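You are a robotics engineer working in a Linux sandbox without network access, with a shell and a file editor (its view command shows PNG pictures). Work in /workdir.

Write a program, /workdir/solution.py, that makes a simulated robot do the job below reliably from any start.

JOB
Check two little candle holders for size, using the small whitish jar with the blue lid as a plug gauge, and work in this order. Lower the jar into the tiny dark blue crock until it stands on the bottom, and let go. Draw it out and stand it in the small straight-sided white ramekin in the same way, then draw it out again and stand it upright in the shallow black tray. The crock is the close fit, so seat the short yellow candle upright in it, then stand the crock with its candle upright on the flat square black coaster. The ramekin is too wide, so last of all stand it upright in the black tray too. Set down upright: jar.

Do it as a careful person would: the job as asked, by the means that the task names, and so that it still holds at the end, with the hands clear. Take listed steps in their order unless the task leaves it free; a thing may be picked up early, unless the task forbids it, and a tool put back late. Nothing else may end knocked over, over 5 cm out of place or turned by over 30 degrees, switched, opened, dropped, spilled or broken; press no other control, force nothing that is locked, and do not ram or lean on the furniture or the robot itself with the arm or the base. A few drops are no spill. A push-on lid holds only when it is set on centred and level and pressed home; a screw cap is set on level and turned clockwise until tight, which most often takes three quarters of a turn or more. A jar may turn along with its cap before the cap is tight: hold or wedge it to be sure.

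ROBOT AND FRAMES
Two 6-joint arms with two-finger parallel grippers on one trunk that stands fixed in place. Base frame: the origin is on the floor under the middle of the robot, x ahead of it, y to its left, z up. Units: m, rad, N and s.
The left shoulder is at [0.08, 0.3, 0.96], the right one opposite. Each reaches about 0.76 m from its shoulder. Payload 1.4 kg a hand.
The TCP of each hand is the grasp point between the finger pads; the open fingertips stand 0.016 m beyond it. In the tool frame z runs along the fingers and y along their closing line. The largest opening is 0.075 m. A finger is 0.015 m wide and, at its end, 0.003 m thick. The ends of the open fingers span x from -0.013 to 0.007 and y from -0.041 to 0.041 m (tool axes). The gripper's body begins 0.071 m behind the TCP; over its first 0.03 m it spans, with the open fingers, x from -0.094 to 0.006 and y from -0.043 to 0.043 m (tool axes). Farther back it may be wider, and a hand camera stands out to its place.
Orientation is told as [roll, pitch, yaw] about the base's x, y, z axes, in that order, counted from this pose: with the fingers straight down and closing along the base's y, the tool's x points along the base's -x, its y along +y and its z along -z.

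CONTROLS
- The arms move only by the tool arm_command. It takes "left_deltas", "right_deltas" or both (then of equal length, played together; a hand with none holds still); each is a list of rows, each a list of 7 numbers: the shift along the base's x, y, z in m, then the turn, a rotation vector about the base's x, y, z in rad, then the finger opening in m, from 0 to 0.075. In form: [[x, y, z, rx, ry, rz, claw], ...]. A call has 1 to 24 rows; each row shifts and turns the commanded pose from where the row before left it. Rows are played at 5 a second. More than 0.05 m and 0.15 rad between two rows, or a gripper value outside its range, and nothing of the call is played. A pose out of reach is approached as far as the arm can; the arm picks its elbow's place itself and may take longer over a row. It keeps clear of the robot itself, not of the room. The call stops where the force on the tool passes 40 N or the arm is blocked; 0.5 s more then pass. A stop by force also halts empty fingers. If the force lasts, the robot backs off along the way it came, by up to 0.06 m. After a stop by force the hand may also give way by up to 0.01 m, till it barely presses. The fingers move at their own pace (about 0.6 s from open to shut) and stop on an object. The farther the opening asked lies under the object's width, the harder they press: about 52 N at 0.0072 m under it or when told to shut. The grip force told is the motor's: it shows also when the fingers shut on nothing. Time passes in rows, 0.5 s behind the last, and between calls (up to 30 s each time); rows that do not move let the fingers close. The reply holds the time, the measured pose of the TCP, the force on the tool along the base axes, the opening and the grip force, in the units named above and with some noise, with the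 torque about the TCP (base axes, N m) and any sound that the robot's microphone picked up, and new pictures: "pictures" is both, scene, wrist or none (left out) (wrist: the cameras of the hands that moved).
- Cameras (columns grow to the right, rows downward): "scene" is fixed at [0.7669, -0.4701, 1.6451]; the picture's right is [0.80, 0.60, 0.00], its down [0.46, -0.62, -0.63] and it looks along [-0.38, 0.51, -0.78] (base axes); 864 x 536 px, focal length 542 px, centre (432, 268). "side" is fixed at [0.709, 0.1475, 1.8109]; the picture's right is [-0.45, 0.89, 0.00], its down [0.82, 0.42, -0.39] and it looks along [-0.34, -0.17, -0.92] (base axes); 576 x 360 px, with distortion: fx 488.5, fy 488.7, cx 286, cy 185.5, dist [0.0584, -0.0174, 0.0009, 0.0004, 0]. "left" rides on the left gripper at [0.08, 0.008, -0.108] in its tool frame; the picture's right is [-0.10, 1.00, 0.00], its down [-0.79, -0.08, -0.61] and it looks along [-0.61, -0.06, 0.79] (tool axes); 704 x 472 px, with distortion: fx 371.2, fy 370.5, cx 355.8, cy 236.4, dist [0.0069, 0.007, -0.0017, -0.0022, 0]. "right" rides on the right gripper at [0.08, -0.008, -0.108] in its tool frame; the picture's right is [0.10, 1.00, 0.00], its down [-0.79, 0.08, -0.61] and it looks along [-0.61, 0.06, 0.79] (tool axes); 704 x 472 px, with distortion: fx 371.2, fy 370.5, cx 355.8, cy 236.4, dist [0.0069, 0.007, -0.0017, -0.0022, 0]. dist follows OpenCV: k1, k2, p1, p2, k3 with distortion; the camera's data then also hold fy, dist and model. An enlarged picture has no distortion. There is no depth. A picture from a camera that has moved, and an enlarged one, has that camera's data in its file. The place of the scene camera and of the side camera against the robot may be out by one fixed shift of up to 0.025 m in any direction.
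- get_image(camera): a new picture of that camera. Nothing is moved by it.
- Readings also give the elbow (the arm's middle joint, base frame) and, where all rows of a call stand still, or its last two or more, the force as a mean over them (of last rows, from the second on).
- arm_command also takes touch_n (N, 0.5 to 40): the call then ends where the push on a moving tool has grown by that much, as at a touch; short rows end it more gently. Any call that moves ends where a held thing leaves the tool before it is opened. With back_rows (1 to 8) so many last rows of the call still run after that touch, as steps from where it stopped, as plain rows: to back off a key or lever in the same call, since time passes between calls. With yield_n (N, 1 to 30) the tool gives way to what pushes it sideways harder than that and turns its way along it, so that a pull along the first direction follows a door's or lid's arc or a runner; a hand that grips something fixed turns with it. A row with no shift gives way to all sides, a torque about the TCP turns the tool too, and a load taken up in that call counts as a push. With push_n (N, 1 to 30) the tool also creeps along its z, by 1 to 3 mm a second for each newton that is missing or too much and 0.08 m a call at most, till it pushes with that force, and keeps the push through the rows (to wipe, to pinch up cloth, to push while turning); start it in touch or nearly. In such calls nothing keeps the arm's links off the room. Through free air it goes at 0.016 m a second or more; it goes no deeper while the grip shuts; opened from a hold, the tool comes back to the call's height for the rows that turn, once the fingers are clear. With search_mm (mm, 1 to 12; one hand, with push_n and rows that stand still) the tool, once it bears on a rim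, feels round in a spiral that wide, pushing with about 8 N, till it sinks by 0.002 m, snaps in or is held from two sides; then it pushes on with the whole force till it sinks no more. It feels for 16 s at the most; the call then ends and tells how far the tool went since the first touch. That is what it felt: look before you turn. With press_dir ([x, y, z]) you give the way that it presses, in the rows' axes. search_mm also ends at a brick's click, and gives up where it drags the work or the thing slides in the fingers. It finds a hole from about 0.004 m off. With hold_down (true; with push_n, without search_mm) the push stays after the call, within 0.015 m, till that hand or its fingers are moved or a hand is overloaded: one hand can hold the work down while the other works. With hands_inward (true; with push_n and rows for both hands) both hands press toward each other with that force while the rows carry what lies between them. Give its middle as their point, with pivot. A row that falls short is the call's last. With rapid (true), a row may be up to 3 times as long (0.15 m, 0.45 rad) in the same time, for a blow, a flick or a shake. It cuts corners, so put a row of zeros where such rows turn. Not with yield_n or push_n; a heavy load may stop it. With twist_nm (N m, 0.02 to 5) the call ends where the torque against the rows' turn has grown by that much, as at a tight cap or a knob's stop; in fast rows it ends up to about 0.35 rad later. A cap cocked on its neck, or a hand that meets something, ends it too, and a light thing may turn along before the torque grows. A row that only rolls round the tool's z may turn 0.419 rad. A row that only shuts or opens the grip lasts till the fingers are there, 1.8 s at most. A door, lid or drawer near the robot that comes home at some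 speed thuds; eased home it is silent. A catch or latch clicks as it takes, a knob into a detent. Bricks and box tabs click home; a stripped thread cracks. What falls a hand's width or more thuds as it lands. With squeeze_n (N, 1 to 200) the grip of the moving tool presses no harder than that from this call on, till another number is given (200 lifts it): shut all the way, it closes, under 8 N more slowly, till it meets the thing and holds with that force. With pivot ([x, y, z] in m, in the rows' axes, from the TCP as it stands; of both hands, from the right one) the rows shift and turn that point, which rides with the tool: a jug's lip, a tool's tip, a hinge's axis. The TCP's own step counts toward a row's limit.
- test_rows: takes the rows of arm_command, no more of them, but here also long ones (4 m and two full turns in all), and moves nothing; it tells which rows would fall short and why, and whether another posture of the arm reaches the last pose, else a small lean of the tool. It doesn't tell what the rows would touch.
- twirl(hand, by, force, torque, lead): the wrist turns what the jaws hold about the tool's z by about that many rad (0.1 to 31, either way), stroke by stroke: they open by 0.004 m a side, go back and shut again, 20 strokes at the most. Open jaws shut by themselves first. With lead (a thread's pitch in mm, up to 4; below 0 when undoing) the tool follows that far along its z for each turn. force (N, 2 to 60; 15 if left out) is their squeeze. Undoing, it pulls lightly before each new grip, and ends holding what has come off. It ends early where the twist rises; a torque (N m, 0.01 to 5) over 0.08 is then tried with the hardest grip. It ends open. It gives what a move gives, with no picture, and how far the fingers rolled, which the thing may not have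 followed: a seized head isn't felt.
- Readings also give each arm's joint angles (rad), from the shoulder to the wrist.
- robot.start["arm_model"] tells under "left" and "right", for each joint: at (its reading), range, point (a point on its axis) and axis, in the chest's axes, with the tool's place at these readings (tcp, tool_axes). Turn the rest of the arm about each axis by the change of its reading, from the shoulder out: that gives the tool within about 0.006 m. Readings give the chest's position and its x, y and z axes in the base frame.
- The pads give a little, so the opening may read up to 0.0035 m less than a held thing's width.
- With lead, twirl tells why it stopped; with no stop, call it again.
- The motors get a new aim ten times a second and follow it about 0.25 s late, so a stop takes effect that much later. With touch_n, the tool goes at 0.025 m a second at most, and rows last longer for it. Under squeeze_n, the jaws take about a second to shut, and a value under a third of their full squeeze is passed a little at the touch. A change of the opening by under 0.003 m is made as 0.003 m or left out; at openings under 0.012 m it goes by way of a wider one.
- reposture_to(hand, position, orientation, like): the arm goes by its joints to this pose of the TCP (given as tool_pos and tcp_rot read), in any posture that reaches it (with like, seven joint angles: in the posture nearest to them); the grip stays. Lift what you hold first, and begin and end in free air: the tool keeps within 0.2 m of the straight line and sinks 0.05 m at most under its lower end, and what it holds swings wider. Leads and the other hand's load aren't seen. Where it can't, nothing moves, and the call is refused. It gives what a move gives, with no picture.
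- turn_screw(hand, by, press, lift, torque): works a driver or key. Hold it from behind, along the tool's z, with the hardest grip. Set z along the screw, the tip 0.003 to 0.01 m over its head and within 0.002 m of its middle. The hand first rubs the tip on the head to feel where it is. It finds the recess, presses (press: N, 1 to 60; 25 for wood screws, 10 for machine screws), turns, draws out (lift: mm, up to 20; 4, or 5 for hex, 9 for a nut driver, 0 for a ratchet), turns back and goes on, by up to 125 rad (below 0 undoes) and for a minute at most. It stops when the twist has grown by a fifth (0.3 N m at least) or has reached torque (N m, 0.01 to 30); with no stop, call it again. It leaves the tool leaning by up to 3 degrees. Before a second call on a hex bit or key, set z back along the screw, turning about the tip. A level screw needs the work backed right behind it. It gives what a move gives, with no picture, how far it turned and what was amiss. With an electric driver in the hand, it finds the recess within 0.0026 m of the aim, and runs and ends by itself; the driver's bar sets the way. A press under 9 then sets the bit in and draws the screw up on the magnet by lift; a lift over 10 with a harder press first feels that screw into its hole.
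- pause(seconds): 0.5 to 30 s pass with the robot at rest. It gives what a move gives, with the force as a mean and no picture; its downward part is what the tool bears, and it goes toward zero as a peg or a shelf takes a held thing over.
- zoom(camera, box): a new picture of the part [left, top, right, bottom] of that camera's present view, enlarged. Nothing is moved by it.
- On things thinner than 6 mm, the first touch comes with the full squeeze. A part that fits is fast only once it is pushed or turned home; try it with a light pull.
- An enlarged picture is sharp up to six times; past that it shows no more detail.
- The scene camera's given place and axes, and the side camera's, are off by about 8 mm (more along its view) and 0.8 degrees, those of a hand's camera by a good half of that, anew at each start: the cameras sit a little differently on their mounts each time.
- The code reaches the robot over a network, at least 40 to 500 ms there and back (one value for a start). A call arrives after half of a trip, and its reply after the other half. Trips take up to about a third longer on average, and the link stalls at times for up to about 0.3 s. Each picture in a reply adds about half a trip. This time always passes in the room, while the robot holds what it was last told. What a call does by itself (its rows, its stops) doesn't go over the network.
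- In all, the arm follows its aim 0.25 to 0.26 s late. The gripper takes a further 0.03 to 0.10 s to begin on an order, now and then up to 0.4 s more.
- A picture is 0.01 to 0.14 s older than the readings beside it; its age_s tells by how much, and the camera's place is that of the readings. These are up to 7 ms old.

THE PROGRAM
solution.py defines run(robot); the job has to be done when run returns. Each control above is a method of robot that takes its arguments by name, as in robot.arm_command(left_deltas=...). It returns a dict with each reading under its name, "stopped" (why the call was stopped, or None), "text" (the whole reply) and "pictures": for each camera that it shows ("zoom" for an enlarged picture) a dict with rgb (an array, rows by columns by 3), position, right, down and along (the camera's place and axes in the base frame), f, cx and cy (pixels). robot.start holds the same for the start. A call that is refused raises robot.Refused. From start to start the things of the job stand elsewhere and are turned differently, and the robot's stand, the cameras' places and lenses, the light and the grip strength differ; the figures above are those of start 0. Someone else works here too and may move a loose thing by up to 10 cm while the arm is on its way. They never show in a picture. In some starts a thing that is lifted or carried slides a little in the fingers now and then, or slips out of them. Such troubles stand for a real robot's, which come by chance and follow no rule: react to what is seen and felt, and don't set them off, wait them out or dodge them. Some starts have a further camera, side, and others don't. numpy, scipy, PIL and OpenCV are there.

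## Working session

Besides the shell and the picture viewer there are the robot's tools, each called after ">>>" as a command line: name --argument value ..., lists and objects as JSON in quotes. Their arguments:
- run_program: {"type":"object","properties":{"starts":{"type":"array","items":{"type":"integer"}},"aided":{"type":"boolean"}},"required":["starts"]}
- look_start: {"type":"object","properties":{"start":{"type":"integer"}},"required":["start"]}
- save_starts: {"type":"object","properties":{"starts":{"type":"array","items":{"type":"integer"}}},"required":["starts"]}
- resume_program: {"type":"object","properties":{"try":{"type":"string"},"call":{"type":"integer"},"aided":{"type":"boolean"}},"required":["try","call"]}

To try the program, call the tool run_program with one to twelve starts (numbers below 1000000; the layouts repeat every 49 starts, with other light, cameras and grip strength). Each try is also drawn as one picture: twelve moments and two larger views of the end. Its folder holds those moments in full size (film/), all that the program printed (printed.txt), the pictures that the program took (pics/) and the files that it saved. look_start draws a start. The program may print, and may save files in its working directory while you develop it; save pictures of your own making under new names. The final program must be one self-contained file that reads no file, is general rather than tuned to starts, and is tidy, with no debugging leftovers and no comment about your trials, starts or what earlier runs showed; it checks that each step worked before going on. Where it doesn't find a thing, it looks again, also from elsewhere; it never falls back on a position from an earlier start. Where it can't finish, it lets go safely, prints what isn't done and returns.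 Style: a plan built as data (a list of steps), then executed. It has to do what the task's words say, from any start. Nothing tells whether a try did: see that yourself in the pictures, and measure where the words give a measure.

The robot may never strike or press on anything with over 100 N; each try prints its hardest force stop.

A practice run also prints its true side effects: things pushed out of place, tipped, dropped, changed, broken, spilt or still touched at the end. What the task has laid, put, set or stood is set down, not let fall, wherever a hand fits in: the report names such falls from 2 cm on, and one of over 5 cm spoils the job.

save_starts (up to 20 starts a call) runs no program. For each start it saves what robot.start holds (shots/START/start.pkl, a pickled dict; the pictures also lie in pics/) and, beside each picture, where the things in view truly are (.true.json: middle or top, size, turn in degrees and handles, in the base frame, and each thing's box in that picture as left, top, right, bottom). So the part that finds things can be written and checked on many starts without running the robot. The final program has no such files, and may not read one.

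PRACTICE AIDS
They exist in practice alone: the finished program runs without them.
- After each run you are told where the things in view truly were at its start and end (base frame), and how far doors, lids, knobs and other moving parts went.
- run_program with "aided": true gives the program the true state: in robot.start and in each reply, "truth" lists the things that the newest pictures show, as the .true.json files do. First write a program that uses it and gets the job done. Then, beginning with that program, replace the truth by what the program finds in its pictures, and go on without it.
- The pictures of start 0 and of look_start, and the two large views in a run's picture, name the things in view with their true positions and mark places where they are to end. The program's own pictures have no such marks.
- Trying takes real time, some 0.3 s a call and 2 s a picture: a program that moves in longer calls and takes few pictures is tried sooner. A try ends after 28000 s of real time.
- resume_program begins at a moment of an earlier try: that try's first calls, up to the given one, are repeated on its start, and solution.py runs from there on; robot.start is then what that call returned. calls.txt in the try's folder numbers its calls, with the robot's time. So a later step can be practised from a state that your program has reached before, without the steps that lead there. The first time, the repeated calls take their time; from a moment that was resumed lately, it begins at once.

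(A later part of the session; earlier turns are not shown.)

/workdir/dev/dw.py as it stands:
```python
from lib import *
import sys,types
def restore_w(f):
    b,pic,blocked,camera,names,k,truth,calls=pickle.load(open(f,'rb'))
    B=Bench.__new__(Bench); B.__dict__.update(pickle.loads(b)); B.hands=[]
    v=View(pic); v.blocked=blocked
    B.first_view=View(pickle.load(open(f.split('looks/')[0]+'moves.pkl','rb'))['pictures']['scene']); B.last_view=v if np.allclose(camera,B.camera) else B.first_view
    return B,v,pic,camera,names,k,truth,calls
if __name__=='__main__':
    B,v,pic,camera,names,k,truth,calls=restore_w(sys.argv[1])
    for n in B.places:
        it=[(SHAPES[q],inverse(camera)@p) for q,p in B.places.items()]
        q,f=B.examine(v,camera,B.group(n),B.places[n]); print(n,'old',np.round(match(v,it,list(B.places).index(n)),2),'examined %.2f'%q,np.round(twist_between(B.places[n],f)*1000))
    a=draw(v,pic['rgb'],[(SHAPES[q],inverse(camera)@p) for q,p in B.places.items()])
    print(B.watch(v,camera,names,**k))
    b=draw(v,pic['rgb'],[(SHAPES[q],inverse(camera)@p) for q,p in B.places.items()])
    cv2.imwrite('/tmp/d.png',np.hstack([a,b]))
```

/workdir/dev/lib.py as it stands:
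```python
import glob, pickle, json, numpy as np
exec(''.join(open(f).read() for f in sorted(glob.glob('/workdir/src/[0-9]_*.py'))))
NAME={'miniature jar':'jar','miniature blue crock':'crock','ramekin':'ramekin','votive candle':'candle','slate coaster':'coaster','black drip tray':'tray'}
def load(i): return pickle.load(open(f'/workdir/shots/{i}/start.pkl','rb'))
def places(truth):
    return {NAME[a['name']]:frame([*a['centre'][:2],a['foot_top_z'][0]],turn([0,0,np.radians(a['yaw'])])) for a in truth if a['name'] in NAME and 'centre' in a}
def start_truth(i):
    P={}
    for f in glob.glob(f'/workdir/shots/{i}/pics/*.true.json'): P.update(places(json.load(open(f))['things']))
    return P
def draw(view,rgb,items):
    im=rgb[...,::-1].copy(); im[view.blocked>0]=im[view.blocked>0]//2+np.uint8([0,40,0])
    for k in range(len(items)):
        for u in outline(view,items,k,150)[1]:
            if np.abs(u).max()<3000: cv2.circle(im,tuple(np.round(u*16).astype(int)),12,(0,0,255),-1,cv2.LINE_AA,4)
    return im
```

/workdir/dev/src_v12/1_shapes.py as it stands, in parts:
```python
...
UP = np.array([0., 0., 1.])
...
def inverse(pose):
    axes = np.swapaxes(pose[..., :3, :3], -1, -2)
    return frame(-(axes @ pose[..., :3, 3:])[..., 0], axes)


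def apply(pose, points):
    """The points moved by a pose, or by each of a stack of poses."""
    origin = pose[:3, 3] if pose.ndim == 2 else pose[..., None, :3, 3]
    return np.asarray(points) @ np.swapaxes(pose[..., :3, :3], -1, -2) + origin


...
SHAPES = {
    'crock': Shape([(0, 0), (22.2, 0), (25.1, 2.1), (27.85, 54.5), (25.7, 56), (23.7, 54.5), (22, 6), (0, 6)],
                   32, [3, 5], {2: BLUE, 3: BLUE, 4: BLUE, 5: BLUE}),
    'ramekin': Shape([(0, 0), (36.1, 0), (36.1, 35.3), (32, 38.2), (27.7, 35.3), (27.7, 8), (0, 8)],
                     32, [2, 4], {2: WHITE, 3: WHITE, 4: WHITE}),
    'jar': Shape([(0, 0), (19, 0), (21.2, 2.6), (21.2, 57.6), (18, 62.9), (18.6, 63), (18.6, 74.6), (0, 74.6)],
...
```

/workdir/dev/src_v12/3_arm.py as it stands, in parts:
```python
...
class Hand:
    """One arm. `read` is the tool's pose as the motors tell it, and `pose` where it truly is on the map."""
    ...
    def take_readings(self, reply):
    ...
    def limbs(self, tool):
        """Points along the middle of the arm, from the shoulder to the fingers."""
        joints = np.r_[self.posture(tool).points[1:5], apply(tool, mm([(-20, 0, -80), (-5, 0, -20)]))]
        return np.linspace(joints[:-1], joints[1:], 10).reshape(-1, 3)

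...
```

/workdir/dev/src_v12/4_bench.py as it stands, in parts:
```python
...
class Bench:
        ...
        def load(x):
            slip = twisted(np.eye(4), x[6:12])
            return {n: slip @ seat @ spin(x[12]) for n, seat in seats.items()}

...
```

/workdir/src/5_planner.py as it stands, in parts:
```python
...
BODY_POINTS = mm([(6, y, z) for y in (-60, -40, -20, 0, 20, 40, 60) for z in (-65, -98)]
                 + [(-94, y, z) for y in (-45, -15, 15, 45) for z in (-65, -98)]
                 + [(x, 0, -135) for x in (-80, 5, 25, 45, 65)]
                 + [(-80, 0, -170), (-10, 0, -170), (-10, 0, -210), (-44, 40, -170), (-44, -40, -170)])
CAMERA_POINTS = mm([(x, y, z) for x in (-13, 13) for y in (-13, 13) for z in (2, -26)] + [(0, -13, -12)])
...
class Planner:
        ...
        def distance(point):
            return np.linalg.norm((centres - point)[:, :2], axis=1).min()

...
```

```bash
cd /workdir && grep -n "c16[0-9]\|c17[0-9]\|c18[0-9]\|c19[0-9]\|c20[0-6]" runs/047_start140/dbg.txt | cut -c1-260; cat src/3_arm.py
```

```text
175:W15 c160 unseen [] moved [] maperr ram[1 13] cro[2 13] can[2 11] tra[1 9] coa[4 10] jar[3 12] jar axis[-0.76 -0.65 0.00] truetilt 90
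176:L20 c161 l None: ram 0.97/1.0 cro 0.77/1.0 tra 0.86/0.3 coa 0.98/0.2 jar 0.92/1.0 | jump[-0.4 13.8 -3.1][0.1 1.8 -0.2] 1.6s 
178:  c162 t341 l n24 d[-313.7 298.9 32.4] got[-312.5 295.8 29.5] F[1 -2 -1] o75.1 g0 
179:  c163 t347 r n24 d[208.5 260.3 -30.2] got[206.2 260.7 -30.5] F[1 -1 1] o74.9 g0 
180:  c164 t351 r n16 d[23.4 261.3 -6.1] got[27.5 258.8 -3.2] F[-5 -6 -5] o74.9 g0 
181:W16 c165 unseen [] moved [] maperr ram[2 12] cro[3 12] can[2 11] tra[0 10] coa[4 10] jar[2 12] jar axis[-0.75 -0.66 -0.01] truetilt 90
182:L21 c166 r None: ram 0.95/0.9 cro 0.88/1.0 can 0.96/1.0 tra 0.91/0.4 coa 1.00/0.4 jar 0.81/1.0 | jump[1.8 2.9 -2.1][-2.8 0.6 -0.9] 2.2s 
184:  c167 t367 r n24 d[-80.0 -359.0 16.3] got[-77.8 -357.0 17.5] F[1 1 1] o74.9 g0 
185:  c168 t371 r n16 d[-144.5 -160.1 10.6] got[-147.4 -158.3 6.8] F[-1 4 -4] o74.9 g0 
186:  c169 t377 l n24 d[206.8 -205.1 -40.6] got[205.7 -203.1 -37.9] F[-5 2 -4] o75.1 g0 
187:  c170 t381 l n16 d[157.8 -261.9 -59.7] got[159.0 -262.2 -58.6] F[6 -5 2] o75.1 g0 
188:W17 c171 unseen ['candle'] moved [] maperr ram[2 12] cro[4 11] can[2 11] tra[-0 10] coa[3 10] jar[2 11] jar axis[-0.75 -0.66 -0.01] truetilt 90
189:L22 c172 l jar: cro 0.35/0.2 can 0.44/0.1 tra 0.00/0.0 coa 0.00/0.0 jar 0.81/0.8 | jump[1.7 3.3 0.2][0.3 0.1 0.2] z23.1 lean94.9 0.4s 
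190:  c173 t384 l n4 d[20.4 15.5 -30.4] got[20.3 12.3 -23.7] F[7 -8 6] o75.1 g0 
191:  c174 t385 l n2 d[3.2 5.9 -13.9] got[7.4 13.5 -9.2] F[1 -1 2] o75.1 g0 
192:  c175 t386 l n1 d[-4.2 -7.5 -4.7] got[-4.5 -9.2 -10.3] F[2 -1 2] o75.1 g0 
193:  c176 t387 l n1 d[0.3 1.7 5.6] got[-1.6 1.1 0.1] F[-8 10 -1] o75.1 g0 
194:  c177 t388 l n1 d[1.9 0.6 5.5] got[1.3 -0.4 3.6] F[-2 2 -1] o75.1 g0 
195:L23 c178 l jar: tra 0.00/0.0 coa 0.00/0.0 jar 0.75/0.9 | jump[-0.3 -0.7 -1.6][0.1 0.2 0.0] z23.7 lean93.6 0.3s 
196:  c179 t389 l n2 d[13.8 12.8 -6.7] got[13.4 10.4 -1.3] F[0 1 1] o75.1 g0 
197:  c180 t390 l n2 d[4.9 6.9 -8.9] got[4.0 6.8 -8.9] F[-6 5 -0] o75.1 g0 
198:L24 c181 l jar: ram 0.89/0.3 jar 0.82/1.0 | jump[-0.4 -1.6 -0.5][0.3 0.3 -0.2] z23.0 lean91.6 0.2s 
199:  c182 t391 l n1 d[1.1 1.5 0.8] got[1.8 1.7 -0.8] F[0 -1 0] o75.1 g0 
200:  c183 t392 l n1 d[-0.4 0.8 1.9] got[-0.8 2.0 -2.4] F[-3 2 -1] o75.1 g0 
201:  c184 t393 l n1 d[0.5 -1.2 4.3] got[0.5 -1.1 -0.6] F[-1 0 -1] o75.1 g0 
202:  c185 t394 l n1 d[-0.0 -0.1 4.9] got[-0.1 -0.4 0.4] F[2 -2 -1] o75.1 g0 
203:  c186 t395 l n1 d[0.1 0.3 4.5] got[-0.1 -0.9 5.1] F[2 -3 -2] o75.1 g0 
204:  c187 t396 l n1 d[0.2 1.2 -0.6] got[0.0 2.4 3.0] F[2 -2 -0] o75.1 g0 
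205:  c188 t396 l n1 d[0.2 -1.2 -3.6] got[-0.5 -1.4 -0.5] F[-2 3 0] o75.1 g0 
206:  c189 t397 l n1 d[0.7 0.2 -3.1] got[1.9 -0.7 1.0] F[3 -3 1] o75.1 g0 
207:  c190 t400 l n6 d[0.0 0.0 0.0] got[0.2 0.4 -0.2] F[-2 2 0] o41.2 g33 
208:  c191 t401 l n2 d[-0.1 0.0 15.0] got[-2.1 1.2 7.0] F[-4 4 -3] o41.2 g32 
209:  c192 t402 l n2 d[2.0 -1.1 12.7] got[1.2 -0.6 7.7] F[-1 1 -2] o41.2 g32 
210:  c193 t407 l n20 d[-39.9 31.9 33.7] got[-41.9 30.6 31.4] F[-1 -1 -2] o41.2 g32 
211:W18 c194 unseen ['candle'] moved [] maperr ram[1 12] cro[4 11] can[3 11] tra[-0 10] coa[3 10]
212:L25 c195 l None: jar 0.81/0.8 ram 0.48/1.0 cro 0.57/1.0 coa 0.17/0.3 | jump[0.3 -2.1 -0.3][1.0 0.0 0.2] slip[0.9 -0.5 -1.9] lean1.8 0.4s 
213:  c196 t410 l n2 d[11.7 -1.2 -3.7] got[7.7 1.4 -0.4] F[-5 2 -1] o41.2 g32 
214:  c197 t411 l n2 d[11.9 -3.3 -5.0] got[11.6 -4.4 -5.6] F[-8 2 -1] o41.2 g32 
215:  c198 t412 l n1 d[0.3 1.1 0.6] got[0.7 1.3 0.4] F[-4 1 -2] o41.2 g32 
216:L26 c199 l None: jar 0.80/0.8 ram 0.47/1.0 cro 0.47/1.0 | jump[0.1 0.6 1.3][-0.0 -0.0 -0.0] slip[0.1 -0.0 -0.2] lean0.2 0.9s 
217:  c200 t414 l n1 d[6.1 -2.8 -2.7] got[6.2 -2.5 -2.6] F[-4 2 -1] o41.2 g32 
218:  c201 t414 l n1 d[6.1 -2.9 -2.2] got[5.6 -2.6 -2.6] F[-5 0 -1] o41.2 g32 
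219:L27 c202 l None: jar 0.73/0.8 ram 0.46/1.0 cro 0.80/1.0 | jump[-0.7 0.9 0.4][0.1 0.1 -0.3] slip[0.4 0.2 -0.1] lean0.4 0.8s 
220:  c203 t416 l n2 d[1.7 -1.7 -6.8] got[4.2 -1.6 -4.3] F[-2 1 -1] o41.2 g32 
221:  c204 t417 l n2 d[0.0 0.0 -6.0] got[2.6 -1.3 0.0] F[0 0 1] o41.2 g32 
222:  c205 t418 l n2 d[0.0 0.0 -6.0] got[-0.1 -0.2 -4.6] F[0 -0 2] o41.2 g32 
223:  c206 t419 l n2 d[0.0 0.0 -6.0] got[2.0 -1.1 -0.4] F[0 1 2] o41.2 g32 


# ---------------------------------------------------------------- the arms

DOWN = np.diag([-1., 1., -1.])
OPEN, EMPTY = 0.075, 0.02
SQUEEZE, TOUCH = 35, 20
GIVE = 0.028
UPPER_ARM, FOREARM, ELBOW_CRANK, WRIST_LINK, SHOULDER_OUT = 0.264, 0.2524, 0.24, 0.0739, 0.02
WRIST = mm([-44, 0, -166.4])
FINGER = mm([(6, 31, -63), (6, 24.7, -53.4), (5.5, 7.5, -11.2), (5.5, 2.75, 15.9), (-0.3, 0.5, 18.6),
             (-10.9, -0.2, 10.9), (-50.3, 2.1, -34.2), (-85, 2, -72)])
PALM = mm([(6, -70, -62), (6, 70, -62), (6, 70, -110), (6, -70, -110)])
# How far the readings may be out: at each joint, by the map's own shift and turn, and by what varies with posture.
FLAWS = np.r_[0.015, 0.02, 0.025, 0.04, 0.04, 0.04, [0.012] * 3, 0.008, 0.008, 0.015, [0.003] * 3, [0.01] * 3]
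Posture = namedtuple('Posture', 'angles axes points spare')


def both_fingers(points, opening):
    return [(points + [0, opening / 2, 0]) * [1, side, 1] for side in (-1, 1)]


class OpenFingers:
    """The edges of the open fingers, as an item that can be fitted to the hand's own picture."""

    def __init__(self):
        lines = [(finger[k], finger[k + 1] - finger[k], np.linspace(0.12, end, count))
                 for finger in both_fingers(FINGER, OPEN)
                 for k, end, count in ((1, 0.88, 48), (2, 0.88, 24), (4, 0.88, 15), (5, 0.7, 48))]
        self.points = np.concatenate([start + way * t[:, None] for start, way, t in lines])
        self.ways = np.concatenate([np.tile(unit(way), (len(t), 1)) for _, way, t in lines])

    def edges(self, eye, count):
        return self.points, self.ways

    def spots(self, eye, count):
        return np.zeros((0, 3)), np.zeros(0, int)


class Hand:
    """One arm. `read` is the tool's pose as the motors tell it, and `pose` where it truly is on the map."""

    def __init__(self, robot, side):
        self.robot, self.side = robot, side
        model = robot.start['arm_model'][side]
        self.limits = np.delete(model['range'], 2, 0)
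        self.base = robot.start['chest position'] + np.r_[model['point'][0][:2], model['point'][1][2]]
        self.order, self.load = OPEN, {}
        self.read = self.opening = self.parked = self.last_view = None
        self.forget_bearings()
        self.take_readings(robot.start)
        self.mount = self.told_mount = inverse(self.read) @ View(robot.start['pictures'][side]).pose

    @property
    def held(self):
        return next(iter(self.load), None)

    @property
    def laden(self):
        return bool(self.load) and self.opening > EMPTY

    def forget_bearings(self):
        self.flaws, self.doubt, self.looks = np.zeros(len(FLAWS)), np.diag(FLAWS ** 2), 0

    def take_readings(self, reply):
        axes = Rotation.from_euler('xyz', reply[self.side + '_tcp_rot']).as_matrix() @ DOWN
        before, self.read = self.read, frame(reply[self.side + '_tool_pos'], axes)
        self.opening = reply[self.side + '_opening']
        if before is not None:
            travel = np.linalg.norm(twist_between(before, self.read) * [1, 1, 1, 0.25, 0.25, 0.25])
            kept = np.where(np.arange(len(FLAWS)) < 12, np.exp(-travel / 20), np.exp(-travel / 0.4))
            self.flaws *= kept
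            self.doubt = self.doubt * np.outer(kept, kept) + np.diag(FLAWS ** 2 * (1 - kept ** 2))

    def posture(self, tools):
        """The joints that give each pose of the tool, and roughly how far it could go on before a limit."""
        x, z = tools[..., :3, 0], tools[..., :3, 2]
        wrist = tools[..., :3, 3] + tools[..., :3, :3] @ WRIST
        out = unit((wrist - self.base) * [1, 1, 0])
        across = np.cross(UP, out)
        hinge = unit(np.cross(across, z))
        link = np.cross(hinge, across)
        shoulder, knuckle = self.base + SHOULDER_OUT * out, wrist - WRIST_LINK * link
        span = np.linalg.norm(knuckle - shoulder, axis=-1, keepdims=True)
        lift = np.arccos(np.clip((UPPER_ARM ** 2 + span ** 2 - FOREARM ** 2) / (2 * UPPER_ARM * span), -1, 1))
        upper = (np.cos(lift) * (knuckle - shoulder) + np.sin(lift) * np.cross(knuckle - shoulder, across)) / span
        elbow = shoulder + UPPER_ARM * upper
        angles = np.stack([np.arctan2(out[..., 1], out[..., 0]), angle_between(UP, upper, across),
                           angle_between(upper, knuckle - elbow, across) + ELBOW_CRANK,
                           angle_between(knuckle - elbow, link, across) - ELBOW_CRANK,
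                           angle_between(link, z, hinge) + np.pi / 2, angle_between(hinge, x, z)], -1)
        play = np.minimum(angles - self.limits[:, 0], self.limits[:, 1] - angles)[..., [0, 1, 3, 4, 5]].min(-1)
        play = np.minimum(play, self.limits[2, 1] - angles[..., 2])
        return Posture(angles, np.stack(np.broadcast_arrays(UP, across, across, across, hinge, z), -2),
                       np.stack(np.broadcast_arrays(self.base, shoulder, elbow, knuckle, wrist, wrist), -2),
                       np.minimum(UPPER_ARM + FOREARM - span[..., 0], 0.1 * (play - 0.06)))

    def by_joints(self, start, end, shares):
        """The poses of the tool while all joints turn evenly from one pose to another."""
        first, last = self.posture(np.array([start, end])).angles
        angles = first + np.outer(shares, last - first) + [0, 0, -ELBOW_CRANK, ELBOW_CRANK, -np.pi / 2, 0]
        links = [[SHOULDER_OUT, 0, 0], UPPER_ARM * UP, FOREARM * UP, WRIST_LINK * UP, np.zeros(3), -WRIST]
        tools = frame(self.base)
        for angle, axis, link in zip(angles.T, np.eye(3)[[2, 1, 1, 1, 0, 2]], links):
            tools = tools @ frame(axes=turn(np.outer(angle, axis))) @ frame(link)
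        return tools

    def limbs(self, tool):
        """Points along the middle of the arm, from the shoulder to the fingers."""
        joints = np.r_[self.posture(tool).points[1:5], apply(tool, mm([(-20, 0, -80), (-5, 0, -20)]))]
        return np.linspace(joints[:-1], joints[1:], 10).reshape(-1, 3)

    def leverage(self, tools):
        """The twist of the tool that each of the flaws gives."""
        joints, tip = self.posture(tools), tools[..., None, :3, 3]
        by_joint = np.concatenate([np.cross(joints.axes, tip - joints.points), joints.axes], -1)
        local = np.broadcast_to(np.eye(6), by_joint.shape)
        by_map = local.copy()
        by_map[..., 3:, :3] = np.cross(np.eye(3), tip - [0.5, 0, TABLE])
        return np.swapaxes(np.concatenate([by_joint, by_map, local], -2), -1, -2)

    @property
    def pose(self):
        return twisted(self.read, self.leverage(self.read) @ self.flaws)

    def as_read(self, tools, rounds=3):
        """What the motors will read when the tool truly has these poses."""
        read = tools
        for _ in range(rounds):
            read = twisted(tools, -self.leverage(read) @ self.flaws)
        return read

    def spread(self):
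        """A matrix that turns six unit deviations into the twist by which the tool may be off `pose`."""
        leverage = self.leverage(self.read)
        return np.linalg.cholesky(leverage @ self.doubt @ leverage.T + np.diag([3e-4] * 3 + [1e-3] * 3) ** 2)

    def learn(self, deviations, doubt):
        """Takes in a measurement of the tool's true pose, given in the units of `spread`."""
        gain = self.doubt @ self.leverage(self.read).T @ np.linalg.inv(self.spread()).T
        seen = twisted(self.pose, self.spread() @ deviations)
        self.flaws += gain @ deviations
        self.flaws[12:] += twist_between(self.pose, seen)
        self.doubt -= gain @ (np.eye(6) - doubt) @ gain.T
        self.looks += 1

    def command(self, rows, **options):
        """Plays rows of six numbers; tells whether they ran to their end."""
        for first in range(0, len(rows), 24):
            deltas = [[*map(float, row), self.order] for row in rows[first:first + 24]]
            reply = self.robot.arm_command(**{self.side + '_deltas': deltas}, **options)
            self.take_readings(reply)
            if self.load and not self.laden:
                raise Setback(f'the {self.held} has slipped out of the fingers')
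            if reply['stopped'] or 'out of reach' in reply['text']:
                return False
        return True

    def follow(self, tools, stride=0.025, **options):
        """Moves through poses on the map."""
        self.parked, rows, last = None, [], self.read
        for tool in self.as_read(np.array(tools)):
            step = twist_between(last, tool)
            count = int(max(np.linalg.norm(step[:3]) / stride, np.linalg.norm(step[3:]) / 0.13)) + 1
            rows, last = rows + [step / count] * count, tool
        return self.command(rows, **options)

    def gap_to(self, tool):
        twist = twist_between(self.pose, tool)
        return np.linalg.norm(twist[:3] * [1, 1, 0.6]) + 0.05 * np.linalg.norm(twist[3:])

    def go(self, tool, within=0.0015, stride=0.012, **options):
        """Moves straight to a pose on the map, and makes up for what the soft joints fall short by."""
        twist, stops, lag = twist_between(self.pose, tool), 0, np.zeros(3)
        if self.gap_to(tool) > 0.004:
            share = max(1 - 0.008 / max(np.linalg.norm(twist[:3]), 1e-6), 0.5)
            stops += not self.follow([twisted(self.pose, twist * share)], stride, **options)
        for _ in range(4 if within > 0.001 else 7):
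            if self.gap_to(tool) > within and stops < 2 and np.linalg.norm(lag) < GIVE:
                stops += not self.follow([tool], stride, **options)
                lag += (tool - self.pose)[:3, 3]
        if self.gap_to(tool) > (0.01 if np.linalg.norm(lag) < GIVE else within):
            self.command([[*-lag / 4, 0, 0, 0]] * 4)
            raise Setback(f'the {self.side} hand was held up')

    def rear(self):
        """Raises the arm from the shoulder, which the limits of the other joints cannot hinder."""
        joints = self.posture(self.read)
        shoulder, swings = frame(joints.points[1]), frame(axes=turn(np.outer([-0.08, -0.16], joints.axes[1])))
        self.follow(shoulder @ swings @ inverse(shoulder) @ self.pose)

    def lower_onto(self, level):
        """Sinks until the load bears on a floor at about this height, and then eases off."""
        idle = 0
        for _ in range(10):
            before = self.read[2, 3]
            self.command([[0, 0, -0.003, 0, 0, 0]] * 2, touch_n=TOUCH)
            idle = idle + 1 if before - self.read[2, 3] < 0.0015 else 0
            above = (self.pose @ self.load[self.held])[2, 3] - level
            if idle > (0 if above < 0.0035 else 2):
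                break
        self.command([[0, 0, 0.004, 0, 0, 0]] * max(idle, 1))
        if above > 0.007:
            raise Setback(f'the {self.held} does not go down')

    def grip(self, opening):
        self.order = opening
        self.command(np.zeros((6 if opening == 0 else 4, 6)), squeeze_n=SQUEEZE)

    def view(self):
        """A new picture from the hand's camera, with the hand itself masked."""
        view = View(self.robot.get_image(camera=self.side)['pictures'][self.side])
        self.read = view.pose @ inverse(self.told_mount)
        if not self.looks and not self.load and self.opening > OPEN - 0.002:
            self.find_mount(view)
        for part in both_fingers(np.r_[FINGER, mm([(6, 31, -85)])], self.opening) + [PALM]:
            cv2.fillPoly(view.blocked, [np.round(view.pixels(apply(inverse(self.mount), part))).astype(np.int32)], 1)
        view.blocked = cv2.dilate(view.blocked, np.ones((7, 7), np.uint8))
        self.last_view = view
        return view

    def find_mount(self, view):
        """Finds how the camera truly sits on the hand, from where the fingers show in its picture."""
        fingers, sigma = OpenFingers(), np.array([0.003, 0.003, 0.005, 0.005, 0.005, 0.005])

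        def scene(x):
            return [(fingers, inverse(self.told_mount @ twisted(np.eye(4), x)))]

        shifts = np.mgrid[-10:10.1:1, -10:10.1:1, -16:16.1:2].reshape(3, -1).T / 1000
        points, layers, weights = pattern(view, scene(np.zeros(6)), [0])
        score = view.lookup(view.pixels(points[::3] - shifts[:, None]), layers[::3], 3) @ weights[::3]
        tries = [fit(view, scene, [0], sigma, (6, 4, 3, 2, 2), np.r_[shift, 0, 0, 0])[0]
                 for shift in shifts[np.argsort(-score)[:60:4]]]
        self.mount = inverse(scene(max(tries, key=lambda x: match(view, scene(x), 0).quality))[0][1])
```

```bash
cd /workdir && cat src/1_shapes.py && cat dev/hook.py | head -68
```

```text
"""Checks two candle holders with a jar as plug gauge, then puts candle, crock and ramekin in their places.

The fixed cameras give a rough map of the things. Each hand's camera then fits models of them to the edges
in its pictures, which tells where the hand truly is and how the held thing sits in it. Lengths are in
metres and angles in radians; a pose is a 4 x 4 matrix.
"""
from collections import namedtuple
from contextlib import suppress

import cv2
import numpy as np
from scipy.spatial.transform import Rotation

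Step = namedtuple('Step', 'thing onto leave_room_for', defaults=[None])

PLAN = [
    Step('jar', 'crock'),
    Step('jar', 'ramekin'),
    Step('jar', 'tray', leave_room_for='ramekin'),
    Step('candle', 'crock'),
    Step('crock', 'coaster'),
    Step('ramekin', 'tray'),
]

TABLE = 0.88
UP = np.array([0., 0., 1.])


class Setback(Exception):
    """Something did not go as expected; the step is taken up again from a fresh look."""


# ---------------------------------------------------------------- poses

def turn(vector):
    vector = np.array(vector, float)
    if vector.ndim == 1:
        return cv2.Rodrigues(vector)[0]
    return Rotation.from_rotvec(vector.reshape(-1, 3)).as_matrix().reshape(vector.shape + (3,))


def twist_between(start, end):
    """The shift and the turn, along the base's axes, from one pose to another."""
    return np.r_[(end - start)[:3, 3], Rotation.from_matrix(end[:3, :3] @ start[:3, :3].T).as_rotvec()]


def frame(position=(0, 0, 0), axes=np.eye(3)):
    pose = np.zeros(np.broadcast_shapes(np.shape(position)[:-1], np.shape(axes)[:-2]) + (4, 4))
    pose[..., :3, :3], pose[..., :3, 3], pose[..., 3, 3] = axes, position, 1
    return pose


def inverse(pose):
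    axes = np.swapaxes(pose[..., :3, :3], -1, -2)
    return frame(-(axes @ pose[..., :3, 3:])[..., 0], axes)


def apply(pose, points):
    """The points moved by a pose, or by each of a stack of poses."""
    origin = pose[:3, 3] if pose.ndim == 2 else pose[..., None, :3, 3]
    return np.asarray(points) @ np.swapaxes(pose[..., :3, :3], -1, -2) + origin


def twisted(pose, twist, about=np.zeros(3)):
    """The pose shifted and turned along the outer axes; `about` is the centre of the turn in its own frame."""
    twist = np.asarray(twist, float)
    axes = turn(twist[..., 3:]) @ pose[..., :3, :3]
    return frame(pose[..., :3, 3] + twist[..., :3] + (pose[..., :3, :3] - axes) @ about, axes)


def spin(angle):
    return frame(axes=turn(np.multiply.outer(angle, UP)))


def shifted(pose, shift):
    return frame(pose[..., :3, 3] + shift, pose[..., :3, :3])


def dot(a, b):
    return (a * b).sum(-1)


def angle_between(a, b, axis):
    return np.arctan2(dot(np.cross(a, b), axis), dot(a, b))


def unit(vector):
    return vector / np.maximum(np.linalg.norm(vector, axis=-1, keepdims=True), 1e-12)


def ramp(value, zero, one):
    return np.clip((value - zero) / (one - zero), 0, 1)


def lean(pose):
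    return np.arccos(np.clip(pose[2, 2], -1, 1))


def bearing(pose):
    """The direction, seen from above, in which the pose leans."""
    return np.arctan2(pose[1, 2], pose[0, 2])


def upright(pose):
    return lean(pose) < 0.17


def inverted(pose):
    return lean(pose) > np.pi - 0.35


def mm(values):
    return np.array(values, float) / 1000


# ---------------------------------------------------------------- the things

BLUE, YELLOW, WHITE, DARK, GREY, WOOD = range(6)


class Shape:
    """A profile of (radius, height) corners, in mm, swept round an axis or round a rectangular core.

    `creases` are the corners that show as lines, and `paint` gives the colour of the band after a corner.
    """

    def __init__(self, profile, sides, creases, paint, core=(0, 0)):
        self.profile, self.core, self.paint = mm(profile), mm(core), paint
        self.rim, self.height = self.profile.max(0)
        self.floor = self.profile[-1, 1]
        self.depth, self.bore = self.height - self.floor, self.profile[-3, 0]
        self.radius = self.rim + np.linalg.norm(self.core)
        self.middle = UP * self.height / 2
        if self.core.any():
            quarter = np.linspace(0, np.pi / 2, sides // 4)
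            angles = np.concatenate([quarter + k * np.pi / 2 for k in range(4)])
            hubs = np.repeat([[1, 1], [-1, 1], [-1, -1], [1, -1]], sides // 4, 0) * self.core
        else:
            angles, hubs = np.arange(sides) * 2 * np.pi / sides, np.zeros((sides, 2))
        ring = np.c_[np.cos(angles), np.sin(angles)]
        self.grid = grid = np.array([np.c_[hubs * (r > 0) + r * ring, np.full(sides, z)] for r, z in self.profile])
        corners = np.c_[[[1, 1], [-1, 1], [-1, -1], [1, -1]] * (self.core + self.rim + 0.012), np.zeros(4)]
        border = np.linspace(corners, np.roll(corners, 1, 0), 6, endpoint=False).reshape(-1, 3)
        self.surround = border if self.core.any() else border[:0]
        self.after = after = np.roll(grid, -1, 1)
        self.areas = np.cross(after[1:] - grid[:-1], grid[1:] - after[:-1])
        face = np.arange((len(grid) - 1) * sides).reshape(-1, sides)
        rings = np.arange(1, len(grid) - 1)
        self.ends = np.r_[np.stack([grid[1:-1], after[1:-1]], 2).reshape(-1, 2, 3),
                          np.stack([grid[1:-2], grid[2:-1]], 2).reshape(-1, 2, 3)]
        self.faces = np.r_[np.stack([face[:-1], face[1:]], 2).reshape(-1, 2),
                           np.stack([np.roll(face, 1, 1)[1:-1], face[1:-1]], 2).reshape(-1, 2)]
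        self.crease = np.r_[np.repeat(np.isin(rings, creases), sides), np.zeros((len(rings) - 1) * sides, bool)]
        section = np.zeros((int(self.height * 4000) + 12, int(self.rim * 4000) + 12), np.uint8)
        flats = 1 if self.core.any() else np.cos(np.pi / sides)
        cv2.fillPoly(section, [np.round(self.profile * [flats, 1] * 4000 + [0, 4]).astype(np.int32)], 1)
        self.section = cv2.erode(section, np.ones((3, 3), np.uint8)).astype(bool)

    def lowest(self, place):
        return apply(place, self.grid.reshape(-1, 3))[:, 2].min()

    def toppled(self, count, tilt=np.pi / 2):
        """Poses in which the thing lies or leans over the origin, in so many directions."""
        pose = frame(axes=turn([0, tilt, 0])) @ frame(-self.middle)
        return spin(np.arange(count) * 2 * np.pi / count) @ shifted(pose, -UP * self.lowest(pose))

    def off_axis(self, points):
        beyond = np.maximum(np.abs(points[..., :2]) - self.core, 0)
        return np.hypot(beyond[..., 0], beyond[..., 1])

    def distance(self, points):
        """Roughly how far the points lie from the thing; only a tray counts as open on top."""
        off, z = self.off_axis(points), points[..., 2]
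        aside, above = off - self.rim, np.maximum(z - self.height, -z)
        if self.core.any() and self.depth:
            inside = np.minimum(np.hypot(self.inset(points), np.maximum(above, 0)), z - self.floor)
            return np.where(off < self.profile[-2, 0], inside, np.hypot(np.maximum(aside, 0), np.maximum(above, 0)))
        return np.hypot(np.maximum(aside, 0), np.maximum(above, 0)) + np.minimum(np.maximum(aside, above), 0)

    def inset(self, points):
        """How far inside the edge of the floor the points lie, seen from above."""
        inward = np.maximum((self.core - np.abs(points[..., :2])).min(-1), 0)
        return self.profile[-2, 0] - self.off_axis(points) + inward

    def hides(self, points, eye):
        """Which of the points this shape hides from the eye, all in its own frame."""
        way = unit(eye - points)
        size = np.hypot(self.radius, self.height / 2)
        nearest = np.einsum('ij,ij->i', self.middle - points, way)
        near = np.linalg.norm(points + way * nearest[:, None] - self.middle, axis=1) < size
        steps = np.maximum(nearest[near] - size, 0.001)[:, None] + np.arange(0, 2 * size, 0.0015)
        probes = points[near, None] + way[near, None] * steps[..., None]
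        rows, cols = self.section.shape
        solid = self.section[np.clip(np.round(probes[..., 2] * 4000).astype(int) + 4, 0, rows - 1),
                             np.minimum(np.round(self.off_axis(probes) * 4000).astype(int), cols - 1)]
        hidden = np.zeros(len(points), bool)
        hidden[near] = (solid & (steps < np.linalg.norm(eye - points[near], axis=1)[:, None])).any(1)
        return hidden

    def edges(self, eye, count):
        """Points on the outlines and creases that face the eye, and the edge's direction at each."""
        facing = np.einsum('ijk,ik->ij', self.areas.reshape(-1, 3)[self.faces], eye - self.ends.mean(1)) > 0
        ends = self.ends[(facing[:, 0] != facing[:, 1]) | (self.crease & facing.all(1))]
        total = np.cumsum(np.linalg.norm(ends[:, 1] - ends[:, 0], axis=1))
        at = np.arange(0.5, count) * total[-1] / count
        k = np.searchsorted(total, at)
        way = unit(ends[k, 1] - ends[k, 0])
        points = ends[k, 1] - way * (total[k] - at)[:, None]
        seen = ~self.hides(points, eye)
        return points[seen], way[seen]

    def spots(self, eye, count):
        """Points on the coloured faces that the eye sees, and the colour of each."""
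        paint = np.array([self.paint.get(band, -1) for band in range(len(self.areas))])
        shown = np.maximum(np.einsum('ijk,ijk->ij', self.areas, eye - self.grid[1:]), 0) * (paint >= 0)[:, None]
        total = np.cumsum(shown)
        band, side = np.unravel_index(np.searchsorted(total, np.arange(0.5, count) * total[-1] / count), shown.shape)
        s, t = np.random.default_rng(0).uniform(0.15, 0.85, (2, count, 1))
        low, high = (self.grid[b, side] * (1 - s) + self.after[b, side] * s for b in (band, band + 1))
        points = np.r_[low * (1 - t) + high * t, self.surround]
        colours = np.r_[paint[band], np.full(len(self.surround), WOOD)]
        seen = ~self.hides(points, eye) & (colours >= 0)
        return points[seen], colours[seen]


SHAPES = {
    'crock': Shape([(0, 0), (22.2, 0), (25.1, 2.1), (27.85, 54.5), (25.7, 56), (23.7, 54.5), (22, 6), (0, 6)],
                   32, [3, 5], {2: BLUE, 3: BLUE, 4: BLUE, 5: BLUE}),
    'ramekin': Shape([(0, 0), (36.1, 0), (36.1, 35.3), (32, 38.2), (27.7, 35.3), (27.7, 8), (0, 8)],
                     32, [2, 4], {2: WHITE, 3: WHITE, 4: WHITE}),
    'jar': Shape([(0, 0), (19, 0), (21.2, 2.6), (21.2, 57.6), (18, 62.9), (18.6, 63), (18.6, 74.6), (0, 74.6)],
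                 12, [5, 6], {5: BLUE, 6: BLUE}),
    'candle': Shape([(0, 0), (20, 0), (20, 49.5), (0, 49.5)], 12, [2], {1: YELLOW, 2: YELLOW}),
    'tray': Shape([(0, 0), (9, 0), (11.5, 2.7), (12, 23.5), (10.5, 24.4), (9, 23.5), (8, 3.6), (0, 3.6)],
                  16, [], {2: DARK, 3: DARK, 4: DARK, 5: DARK, 6: GREY}, core=(98, 53)),
    'coaster': Shape([(0, 0), (4.8, 0), (4.8, 6.4), (1.2, 7.8), (0, 7.8)], 12, [], {3: DARK}, core=(40, 40)),
}


# ======== development harness (not part of the final file)
import os, pickle, time, traceback
_NAME={'miniature jar':'jar','miniature blue crock':'crock','ramekin':'ramekin','votive candle':'candle','slate coaster':'coaster','black drip tray':'tray'}
class _D: log=None; n=0; truth={}; pic=None; calls=0; t=0; last=None; worker=None
def _say(*a): print(*a,file=_D.log,flush=True)
def _f(v,k=1000,d=1): return '['+' '.join('%.*f'%(d,x*k) for x in np.ravel(v))+']'
class _Robot:
    def __init__(s,r): s.r=r; s.start=r.start; s.Refused=r.Refused; s.note(r.start)
    def note(s,a):
        for t in a.get('truth') or []:
            if t['name'] in _NAME and 'centre' in t: _D.truth[_NAME[t['name']]]=dict(t,call=_D.calls)
    def __getattr__(s,k):
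        def f(**kw):
            a=getattr(s.r,k)(**kw); _D.calls+=1; s.note(a)
            if k=='get_image': _D.pic=a['pictures'][kw['camera']]
            if k=='zoom': z=a['pictures']['zoom']; pickle.dump(z,open('looks/z%03d.pkl'%_D.calls,'wb')); cv2.imwrite('looks/z%03d.jpg'%_D.calls,z['rgb'][...,::-1])
            if k=='arm_command':
                h='left' if 'left_deltas' in kw else 'right'; rows=np.array(kw[h+'_deltas']); p=np.array(a[h+'_tool_pos'])
                _say('  c%d t%.0f %s n%d d%s got%s F%s o%.1f g%.0f %s'%(_D.calls,a['time_s'],h[0],len(rows),_f(rows[:,:3].sum(0)),_f(p-_D.last.get(h,p)),_f(a[h+'_ft_force'],1,0),a[h+'_opening']*1000,a[h+'_grip_force'],' '.join(filter(None,[str(a['stopped'] or ''),str(a.get('sound') or '')]))))
                _D.last[h]=p
                if 'reach' in a['text'] or a['stopped']: _say('  TEXT',a['text'][:300].replace('\n',' | '))
                pickle.dump((_D.calls,h,rows,{q:w for q,w in kw.items() if 'deltas' not in q},{q:w for q,w in a.items() if q not in('pictures','truth')}),_D.moves); _D.moves.flush()
            return a
        return f
def _wrap(cls,name,before=None,after=None):
    old=getattr(cls,name)
    def new(s,*a,**k):
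        c=before(s,*a,**k) if before else None
        try: r=old(s,*a,**k)
        except Setback as e:
            if after: after(s,c,e,*a,**k)
            raise
        if after: after(s,c,r,*a,**k)
        return r
    setattr(cls,name,new)
def _state(o): return pickle.dumps({k:v for k,v in o.__dict__.items() if k not in('robot','hands','last_view','first_view')})
_match=match
def match(view,items,k):
    r=_match(view,items,k); _D.seen=(view,items); return r
def _look0(b,hand,name,**k): return _state(b),_state(hand),hand.pose,dict(hand.load),time.process_time()
def _look1(b,c,r,hand,name,**k):
    _D.n+=1; pickle.dump((c[0],c[1],_D.pic,name,k,dict(_D.truth)),open('looks/%03d.pkl'%_D.n,'wb'))
    view,items=_D.seen; im=_D.pic['rgb'][...,::-1].copy(); txt=[]
    for j,(sh,p) in enumerate(items):
        n=[q for q in SHAPES if SHAPES[q] is sh]
        if not n: continue
        m=_match(view,items,j); txt.append('%s %.2f/%.1f'%(n[0][:3],*m[:2]))
        for u in outline(view,items,j,110)[1]:
            if np.abs(u).max()<3000: cv2.circle(im,tuple(np.round(u*16).astype(int)),14,(0,0,255),-1,cv2.LINE_AA,4)
    im=im[::-1,::-1].copy(); cv2.putText(im,'%d %s'%(_D.n,name),(5,22),0,.8,(0,0,255),2); cv2.imwrite('looks/%03d.jpg'%_D.n,im)
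    tw=twist_between(c[2],hand.pose); out='L%d c%d %s %s: %s | jump%s%s'%(_D.n,_D.calls,hand.side[0],name,' '.join(txt),_f(tw[:3]),_f(tw[3:],57.3))
    if hand.load:
        n=next(iter(hand.load)); sl=twist_between(c[3][n],hand.load[n]); P=hand.pose@hand.load[n]
        out+=' slip%s lean%.1f'%(_f(apply(hand.load[n],UP*SHAPES[n].height)-apply(c[3][n],UP*SHAPES[n].height)),lean(P)*57.3)
        if name and all(_D.truth.get(q,{}).get('call')==_D.calls for q in (n,name)):
            est=apply(P,SHAPES[n].middle)-apply(b.places[name],SHAPES[name].middle); tr=np.array(_D.truth[n]['centre'])-_D.truth[name]['centre']
            out+=' rel%s true%s'%(_f(est),_f(tr,1000,0))
    if name in b.places and (k.get('loose') or name in b.refuted): out+=' z%.1f lean%.1f'%((b.places[name][2,3]-TABLE)*1000,lean(b.places[name])*57.3)
    _say(out,'%.1fs'%(time.process_time()-c[4]),'FAIL %s'%r if isinstance(r,Setback) else '')
_wrap(Bench,'look',_look0,_look1)
def _watch1(b,c,r,view,camera,names,**k):
    moved=['%s%s'%(n,_f((b.places[n]-c[n])[:2,3],1000,0)) for n in b.places if n in c and np.abs(b.places[n]-c[n]).max()>1e-6]
    _say('W%d c%d unseen %s moved %s'%(_D.w,_D.calls,r,moved),'maperr '+' '.join(n[:3]+_f(apply(b.places[n],SHAPES[n].middle)[:2]-_D.truth[n]['centre'][:2],1000,0) for n in b.places if n in _D.truth),*['%s axis%s truetilt %s'%(n,_f(b.places[n][:3,2],1,2),_D.truth.get(n,{}).get('tilt')) for n in b.refuted if n in b.places])
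def _watch0(b,view,camera,names,**k):
    _D.w+=1; pickle.dump((_state(b),_D.pic,view.blocked,camera,list(names),k,dict(_D.truth),_D.calls),open('looks/w%03d.pkl'%_D.w,'wb')); return dict(b.places)
_wrap(Bench,'watch',_watch0,_watch1)
```

```bash
cd /workdir && ls runs/047_start140/pics | sed -n 1,200p | tr '\n' ' '; ls runs/047_start140/film; sed -n 168,200p runs/047_start140/calls.txt | cut -c1-200
```

```text
000_left.json 000_left.png 000_right.json 000_right.png 000_scene.json 000_scene.png 000_side.json 000_side.png 004_scene.json 004_scene.png 005_scene.json 005_scene.png 009_scene.json 009_scene.png 010_right.json 010_right.png 013_scene.json 013_scene.png 017_scene.json 017_scene.png 021_scene.json 021_scene.png 022_right.json 022_right.png 026_right.json 026_right.png 031_right.json 031_right.png 046_scene.json 046_scene.png 047_right.json 047_right.png 051_right.json 051_right.png 055_right.json 055_right.png 059_right.json 059_right.png 074_right.json 074_right.png 081_scene.json 081_scene.png 082_left.json 082_left.png 085_scene.json 085_scene.png 086_left.json 086_left.png 089_left.json 089_left.png 092_left.json 092_left.png 111_scene.json 111_scene.png 112_zoom.json 112_zoom.png 116_scene.json 116_scene.png 117_left.json 117_left.png 120_left.json 120_left.png 126_left.json 126_left.png 146_scene.json 146_scene.png 147_zoom.json 147_zoom.png 148_zoom.json 148_zoom.png 152_scene.json 152_scene.png 153_left.json 153_left.png 159_left.json 159_left.png 165_left.json 165_left.png 181_scene.json 181_scene.png 182_zoom.json 182_zoom.png 183_zoom.json 183_zoom.png 187_scene.json 187_scene.png 188_left.json 188_left.png 193_scene.json 193_scene.png 194_right.json 194_right.png 200_scene.json 200_scene.png 201_left.json 201_left.png 207_left.json 207_left.png 210_left.json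 210_left.png 224_scene.json 224_scene.png 225_left.json 225_left.png 229_left.json 229_left.png 232_left.json 232_left.png 240_left.json 240_left.png 244_scene.json 244_scene.png 245_zoom.json 245_zoom.png 248_scene.json 248_scene.png 251_scene.json 251_scene.png 255_left.json 255_left.png 257_left.json 257_left.png 260_left.json 260_left.png 264_right.json 264_right.png 266_right.json 266_right.png 268_right.json 268_right.png 272_scene.json 272_scene.png 273_zoom.json 273_zoom.png 274_zoom.json 274_zoom.png 275_scene.json 275_scene.png 276_zoom.json 276_zoom.png 277_zoom.json 277_zoom.png 278_zoom.json 278_zoom.png 279_scene.json 279_scene.png 280_zoom.json 280_zoom.png 281_zoom.json 281_zoom.png 282_zoom.json 282_zoom.png 285_scene.json 285_scene.png 286_left.json 286_left.png 291_scene.json 291_scene.png 292_right.json 292_right.png 295_scene.json 295_scene.png 296_zoom.json 296_zoom.png 297_zoom.json 297_zoom.png 298_zoom.json 298_zoom.png 299_scene.json 299_scene.png 300_zoom.json 300_zoom.png 301_zoom.json 301_zoom.png 302_zoom.json 302_zoom.png 303_scene.json 303_scene.png 304_zoom.json 304_zoom.png 305_zoom.json 305_zoom.png 306_zoom.json 306_zoom.png 309_scene.json 309_scene.png 310_left.json 310_left.png 315_scene.json 315_scene.png 316_right.json 316_right.png 319_scene.json 319_scene.png 320_zoom.json 320_zoom.png 321_zoom.json 321_zoom.png 322_zoom.json 322_zoom.png 00_0s.png
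01_51s.png
02_101s.png
03_150s.png
04_230s.png
05_325s.png
06_433s.png
07_517s.png
08_582s.png
09_652s.png
10_745s.png
11_802s.png
168 371.3 s arm_command
169 377.0 s arm_command
170 381.2 s arm_command
171 381.3 s get_image
172 382.0 s get_image
173 383.9 s arm_command
174 384.9 s arm_command
175 385.7 s arm_command
176 386.7 s arm_command
177 387.6 s arm_command
178 387.7 s get_image
179 389.1 s arm_command
180 390.1 s arm_command
181 390.2 s get_image
182 391.3 s arm_command
183 392.1 s arm_command
184 393.0 s arm_command
185 393.8 s arm_command
186 394.7 s arm_command
187 395.5 s arm_command
188 396.4 s arm_command
189 397.2 s arm_command
190 400.4 s arm_command
191 401.4 s arm_command
192 402.4 s arm_command
193 407.4 s arm_command
194 407.5 s get_image
195 408.2 s get_image
196 409.6 s arm_command
197 410.7 s arm_command
198 411.5 s arm_command
199 411.6 s get_image
200 413.5 s arm_command
```

```bash
cd /workdir/dev && cat > /tmp/c140.py <<'E'
import sys; sys.path.insert(0,'/workdir/dev')
from dw import *
import types
R='/workdir/runs/047_start140/'
f=open(R+'moves.pkl','rb'); st=pickle.load(f); M=[]
while True:
    try: M.append(pickle.load(f))
    except EOFError: break
b,hs,pic,name,k,truth=pickle.load(open(R+'looks/023.pkl','rb'))
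H=Hand(types.SimpleNamespace(start=st),'left'); H.__dict__.update(pickle.loads(hs)); P=pickle.loads(b)['places']
print('candle',P['candle'][:3,3], 'jar',apply(P['jar'],SHAPES['jar'].middle))
for c,h,rows,kw,a in M:
    if h=='left' and 169<=c<=206:
        H.take_readings(a); T=H.pose
        pts=np.r_[BODY_POINTS,apply(H.mount,CAMERA_POINTS)]
        d=SHAPES['candle'].distance(apply(inverse(P['candle']),apply(T,pts))); j=d.argmin()
        loc=apply(inverse(T),apply(P['candle'],UP*0.05))
        L=H.limbs(T); dl=SHAPES['candle'].distance(apply(inverse(P['candle']),L))
        print(c,'gap %.0f'%(d.min()*1000),np.round(pts[j]*1000),'candle top in tool',np.round(loc*1000),'limb %.0f'%(dl.min()*1000),a['left_ft_force'],a['left_moment'],a.get('sound'))
E
python3 /tmp/c140.py
cd /workdir && python3 - <<'E'
import cv2,numpy as np
R='runs/047_start140/pics/'
a=[cv2.imread(R+n)[40:400,150:750] for n in('193_scene.png','200_scene.png','224_scene.png','244_scene.png')]
cv2.imwrite('/tmp/k.png',np.vstack([np.hstack(a[:2]),np.hstack(a[2:])]))
E
```

```text
candle [4.22506849e-01 7.15522484e-04 8.79975319e-01] jar [0.56392745 0.11690751 0.89991159]
169 gap 238 [-94. -45. -65.] candle top in tool [-327. -123.    2.] limb 324 [-4.6, 1.5, -4.0] [-0.09, 0.01, -0.01] None
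170 gap 37 [-94. -15. -65.] candle top in tool [-111.   -6.  -32.] limb 86 [6.0, -5.3, 2.1] [0.01, 0.08, 0.04] None
173 gap 6 [-94. -15. -65.] candle top in tool [-114.   -6.  -73.] limb 80 [7.0, -8.2, 6.0] [-0.37, 0.62, -0.07] None
174 gap 17 [-94. -15. -65.] candle top in tool [-118.   -3.  -93.] limb 79 [1.0, -0.7, 1.9] [0.12, 0.0, 0.04] None
175 gap 8 [-94. -15. -65.] candle top in tool [-106.   -6.  -93.] limb 68 [1.5, -0.6, 2.1] [0.09, -0.01, -0.01] None
176 gap 8 [-94. -15. -65.] candle top in tool [-106.   -4.  -92.] limb 68 [-7.7, 10.2, -0.8] [-0.07, 0.02, -0.01] None
177 gap 8 [-94. -15. -65.] candle top in tool [-109.   -5.  -90.] limb 71 [-1.8, 1.7, -0.7] [-0.05, 0.01, 0.01] None
179 gap 15 [-94. -15. -98.] candle top in tool [-122.   -5. -101.] limb 80 [0.0, 0.6, 1.3] [0.04, 0.01, 0.05] None
180 gap 16 [-94. -15. -98.] candle top in tool [-125.   -3. -110.] limb 80 [-6.0, 5.1, -0.1] [0.04, -0.06, 0.07] None
182 gap 19 [-94. -15. -98.] candle top in tool [-128.   -3. -110.] limb 83 [0.1, -0.8, 0.1] [0.05, -0.05, 0.02] None
183 gap 21 [-94. -15. -98.] candle top in tool [-130.   -2. -109.] limb 85 [-2.7, 1.8, -0.7] [0.04, -0.05, 0.01] None
184 gap 20 [-94. -15. -98.] candle top in tool [-129.   -2. -110.] limb 84 [-1.1, 0.0, -0.9] [-0.04, -0.08, 0.06] None
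185 gap 20 [-94. -15. -98.] candle top in tool [-129.   -2. -109.] limb 84 [1.7, -2.2, -0.8] [-0.03, 0.0, 0.0] None
186 gap 22 [-94. -15. -98.] candle top in tool [-131.   -2. -105.] limb 87 [2.5, -2.6, -2.1] [-0.1, -0.03, -0.01] None
187 gap 25 [-94. -15. -98.] candle top in tool [-133.   -2. -104.] limb 90 [1.6, -1.8, -0.4] [-0.02, 0.06, 0.06] None
188 gap 24 [-94. -15. -98.] candle top in tool [-132.   -2. -103.] limb 89 [-2.5, 2.8, 0.1] [-0.02, 0.09, -0.07] None
189 gap 24 [-94. -15. -98.] candle top in tool [-133.   -4. -104.] limb 90 [3.4, -2.6, 1.1] [-0.05, 0.11, 0.04] None
190 gap 24 [-94. -15. -98.] candle top in tool [-133.   -4. -104.] limb 90 [-1.8, 1.5, 0.2] [-0.03, 0.06, 0.01] None
191 gap 30 [-94. -15. -98.] candle top in tool [-137.   -2.  -97.] limb 95 [-3.5, 3.5, -2.8] [0.04, -0.09, 0.05] None
192 gap 35 [-94. -15. -65.] candle top in tool [-141.   -3.  -91.] limb 100 [-0.6, 0.8, -2.0] [0.02, -0.04, 0.01] None
193 gap 98 [  6. -60. -65.] candle top in tool [  43. -157.  -16.] limb 145 [-0.9, -0.7, -2.2] [0.02, -0.02, -0.01] None
196 gap 99 [  6. -60. -65.] candle top in tool [  47. -160.  -23.] limb 149 [-5.4, 1.7, -1.0] [0.06, 0.06, 0.03] None
197 gap 96 [  6. -60. -65.] candle top in tool [  49. -161.  -34.] limb 151 [-8.3, 1.8, -1.4] [-0.03, 0.05, 0.08] None
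198 gap 98 [  6. -60. -65.] candle top in tool [  49. -162.  -33.] limb 152 [-4.2, 1.2, -1.6] [-0.02, 0.07, 0.06] None
200 gap 96 [  6. -60. -65.] candle top in tool [  50. -162.  -40.] limb 153 [-4.2, 2.0, -0.8] [0.01, 0.08, 0.06] None
201 gap 95 [  6. -60. -65.] candle top in tool [  50. -162.  -47.] limb 154 [-4.8, 0.2, -1.3] [0.01, 0.07, 0.04] None
203 gap 93 [  6. -60. -65.] candle top in tool [  49. -162.  -54.] limb 153 [-2.3, 0.6, -0.9] [0.05, 0.13, -0.05] None
204 gap 92 [  6. -60. -65.] candle top in tool [  49. -162.  -57.] limb 154 [0.0, 0.1, 1.0] [0.0, 0.08, -0.05] None
205 gap 90 [  6. -60. -65.] candle top in tool [  45. -162.  -59.] limb 152 [0.4, -0.4, 1.5] [0.08, 0.11, -0.05] None
206 gap 90 [  6. -60. -65.] candle top in tool [  45. -161.  -62.] limb 152 [0.4, 0.9, 2.1] [0.08, 0.13, -0.06] None
```

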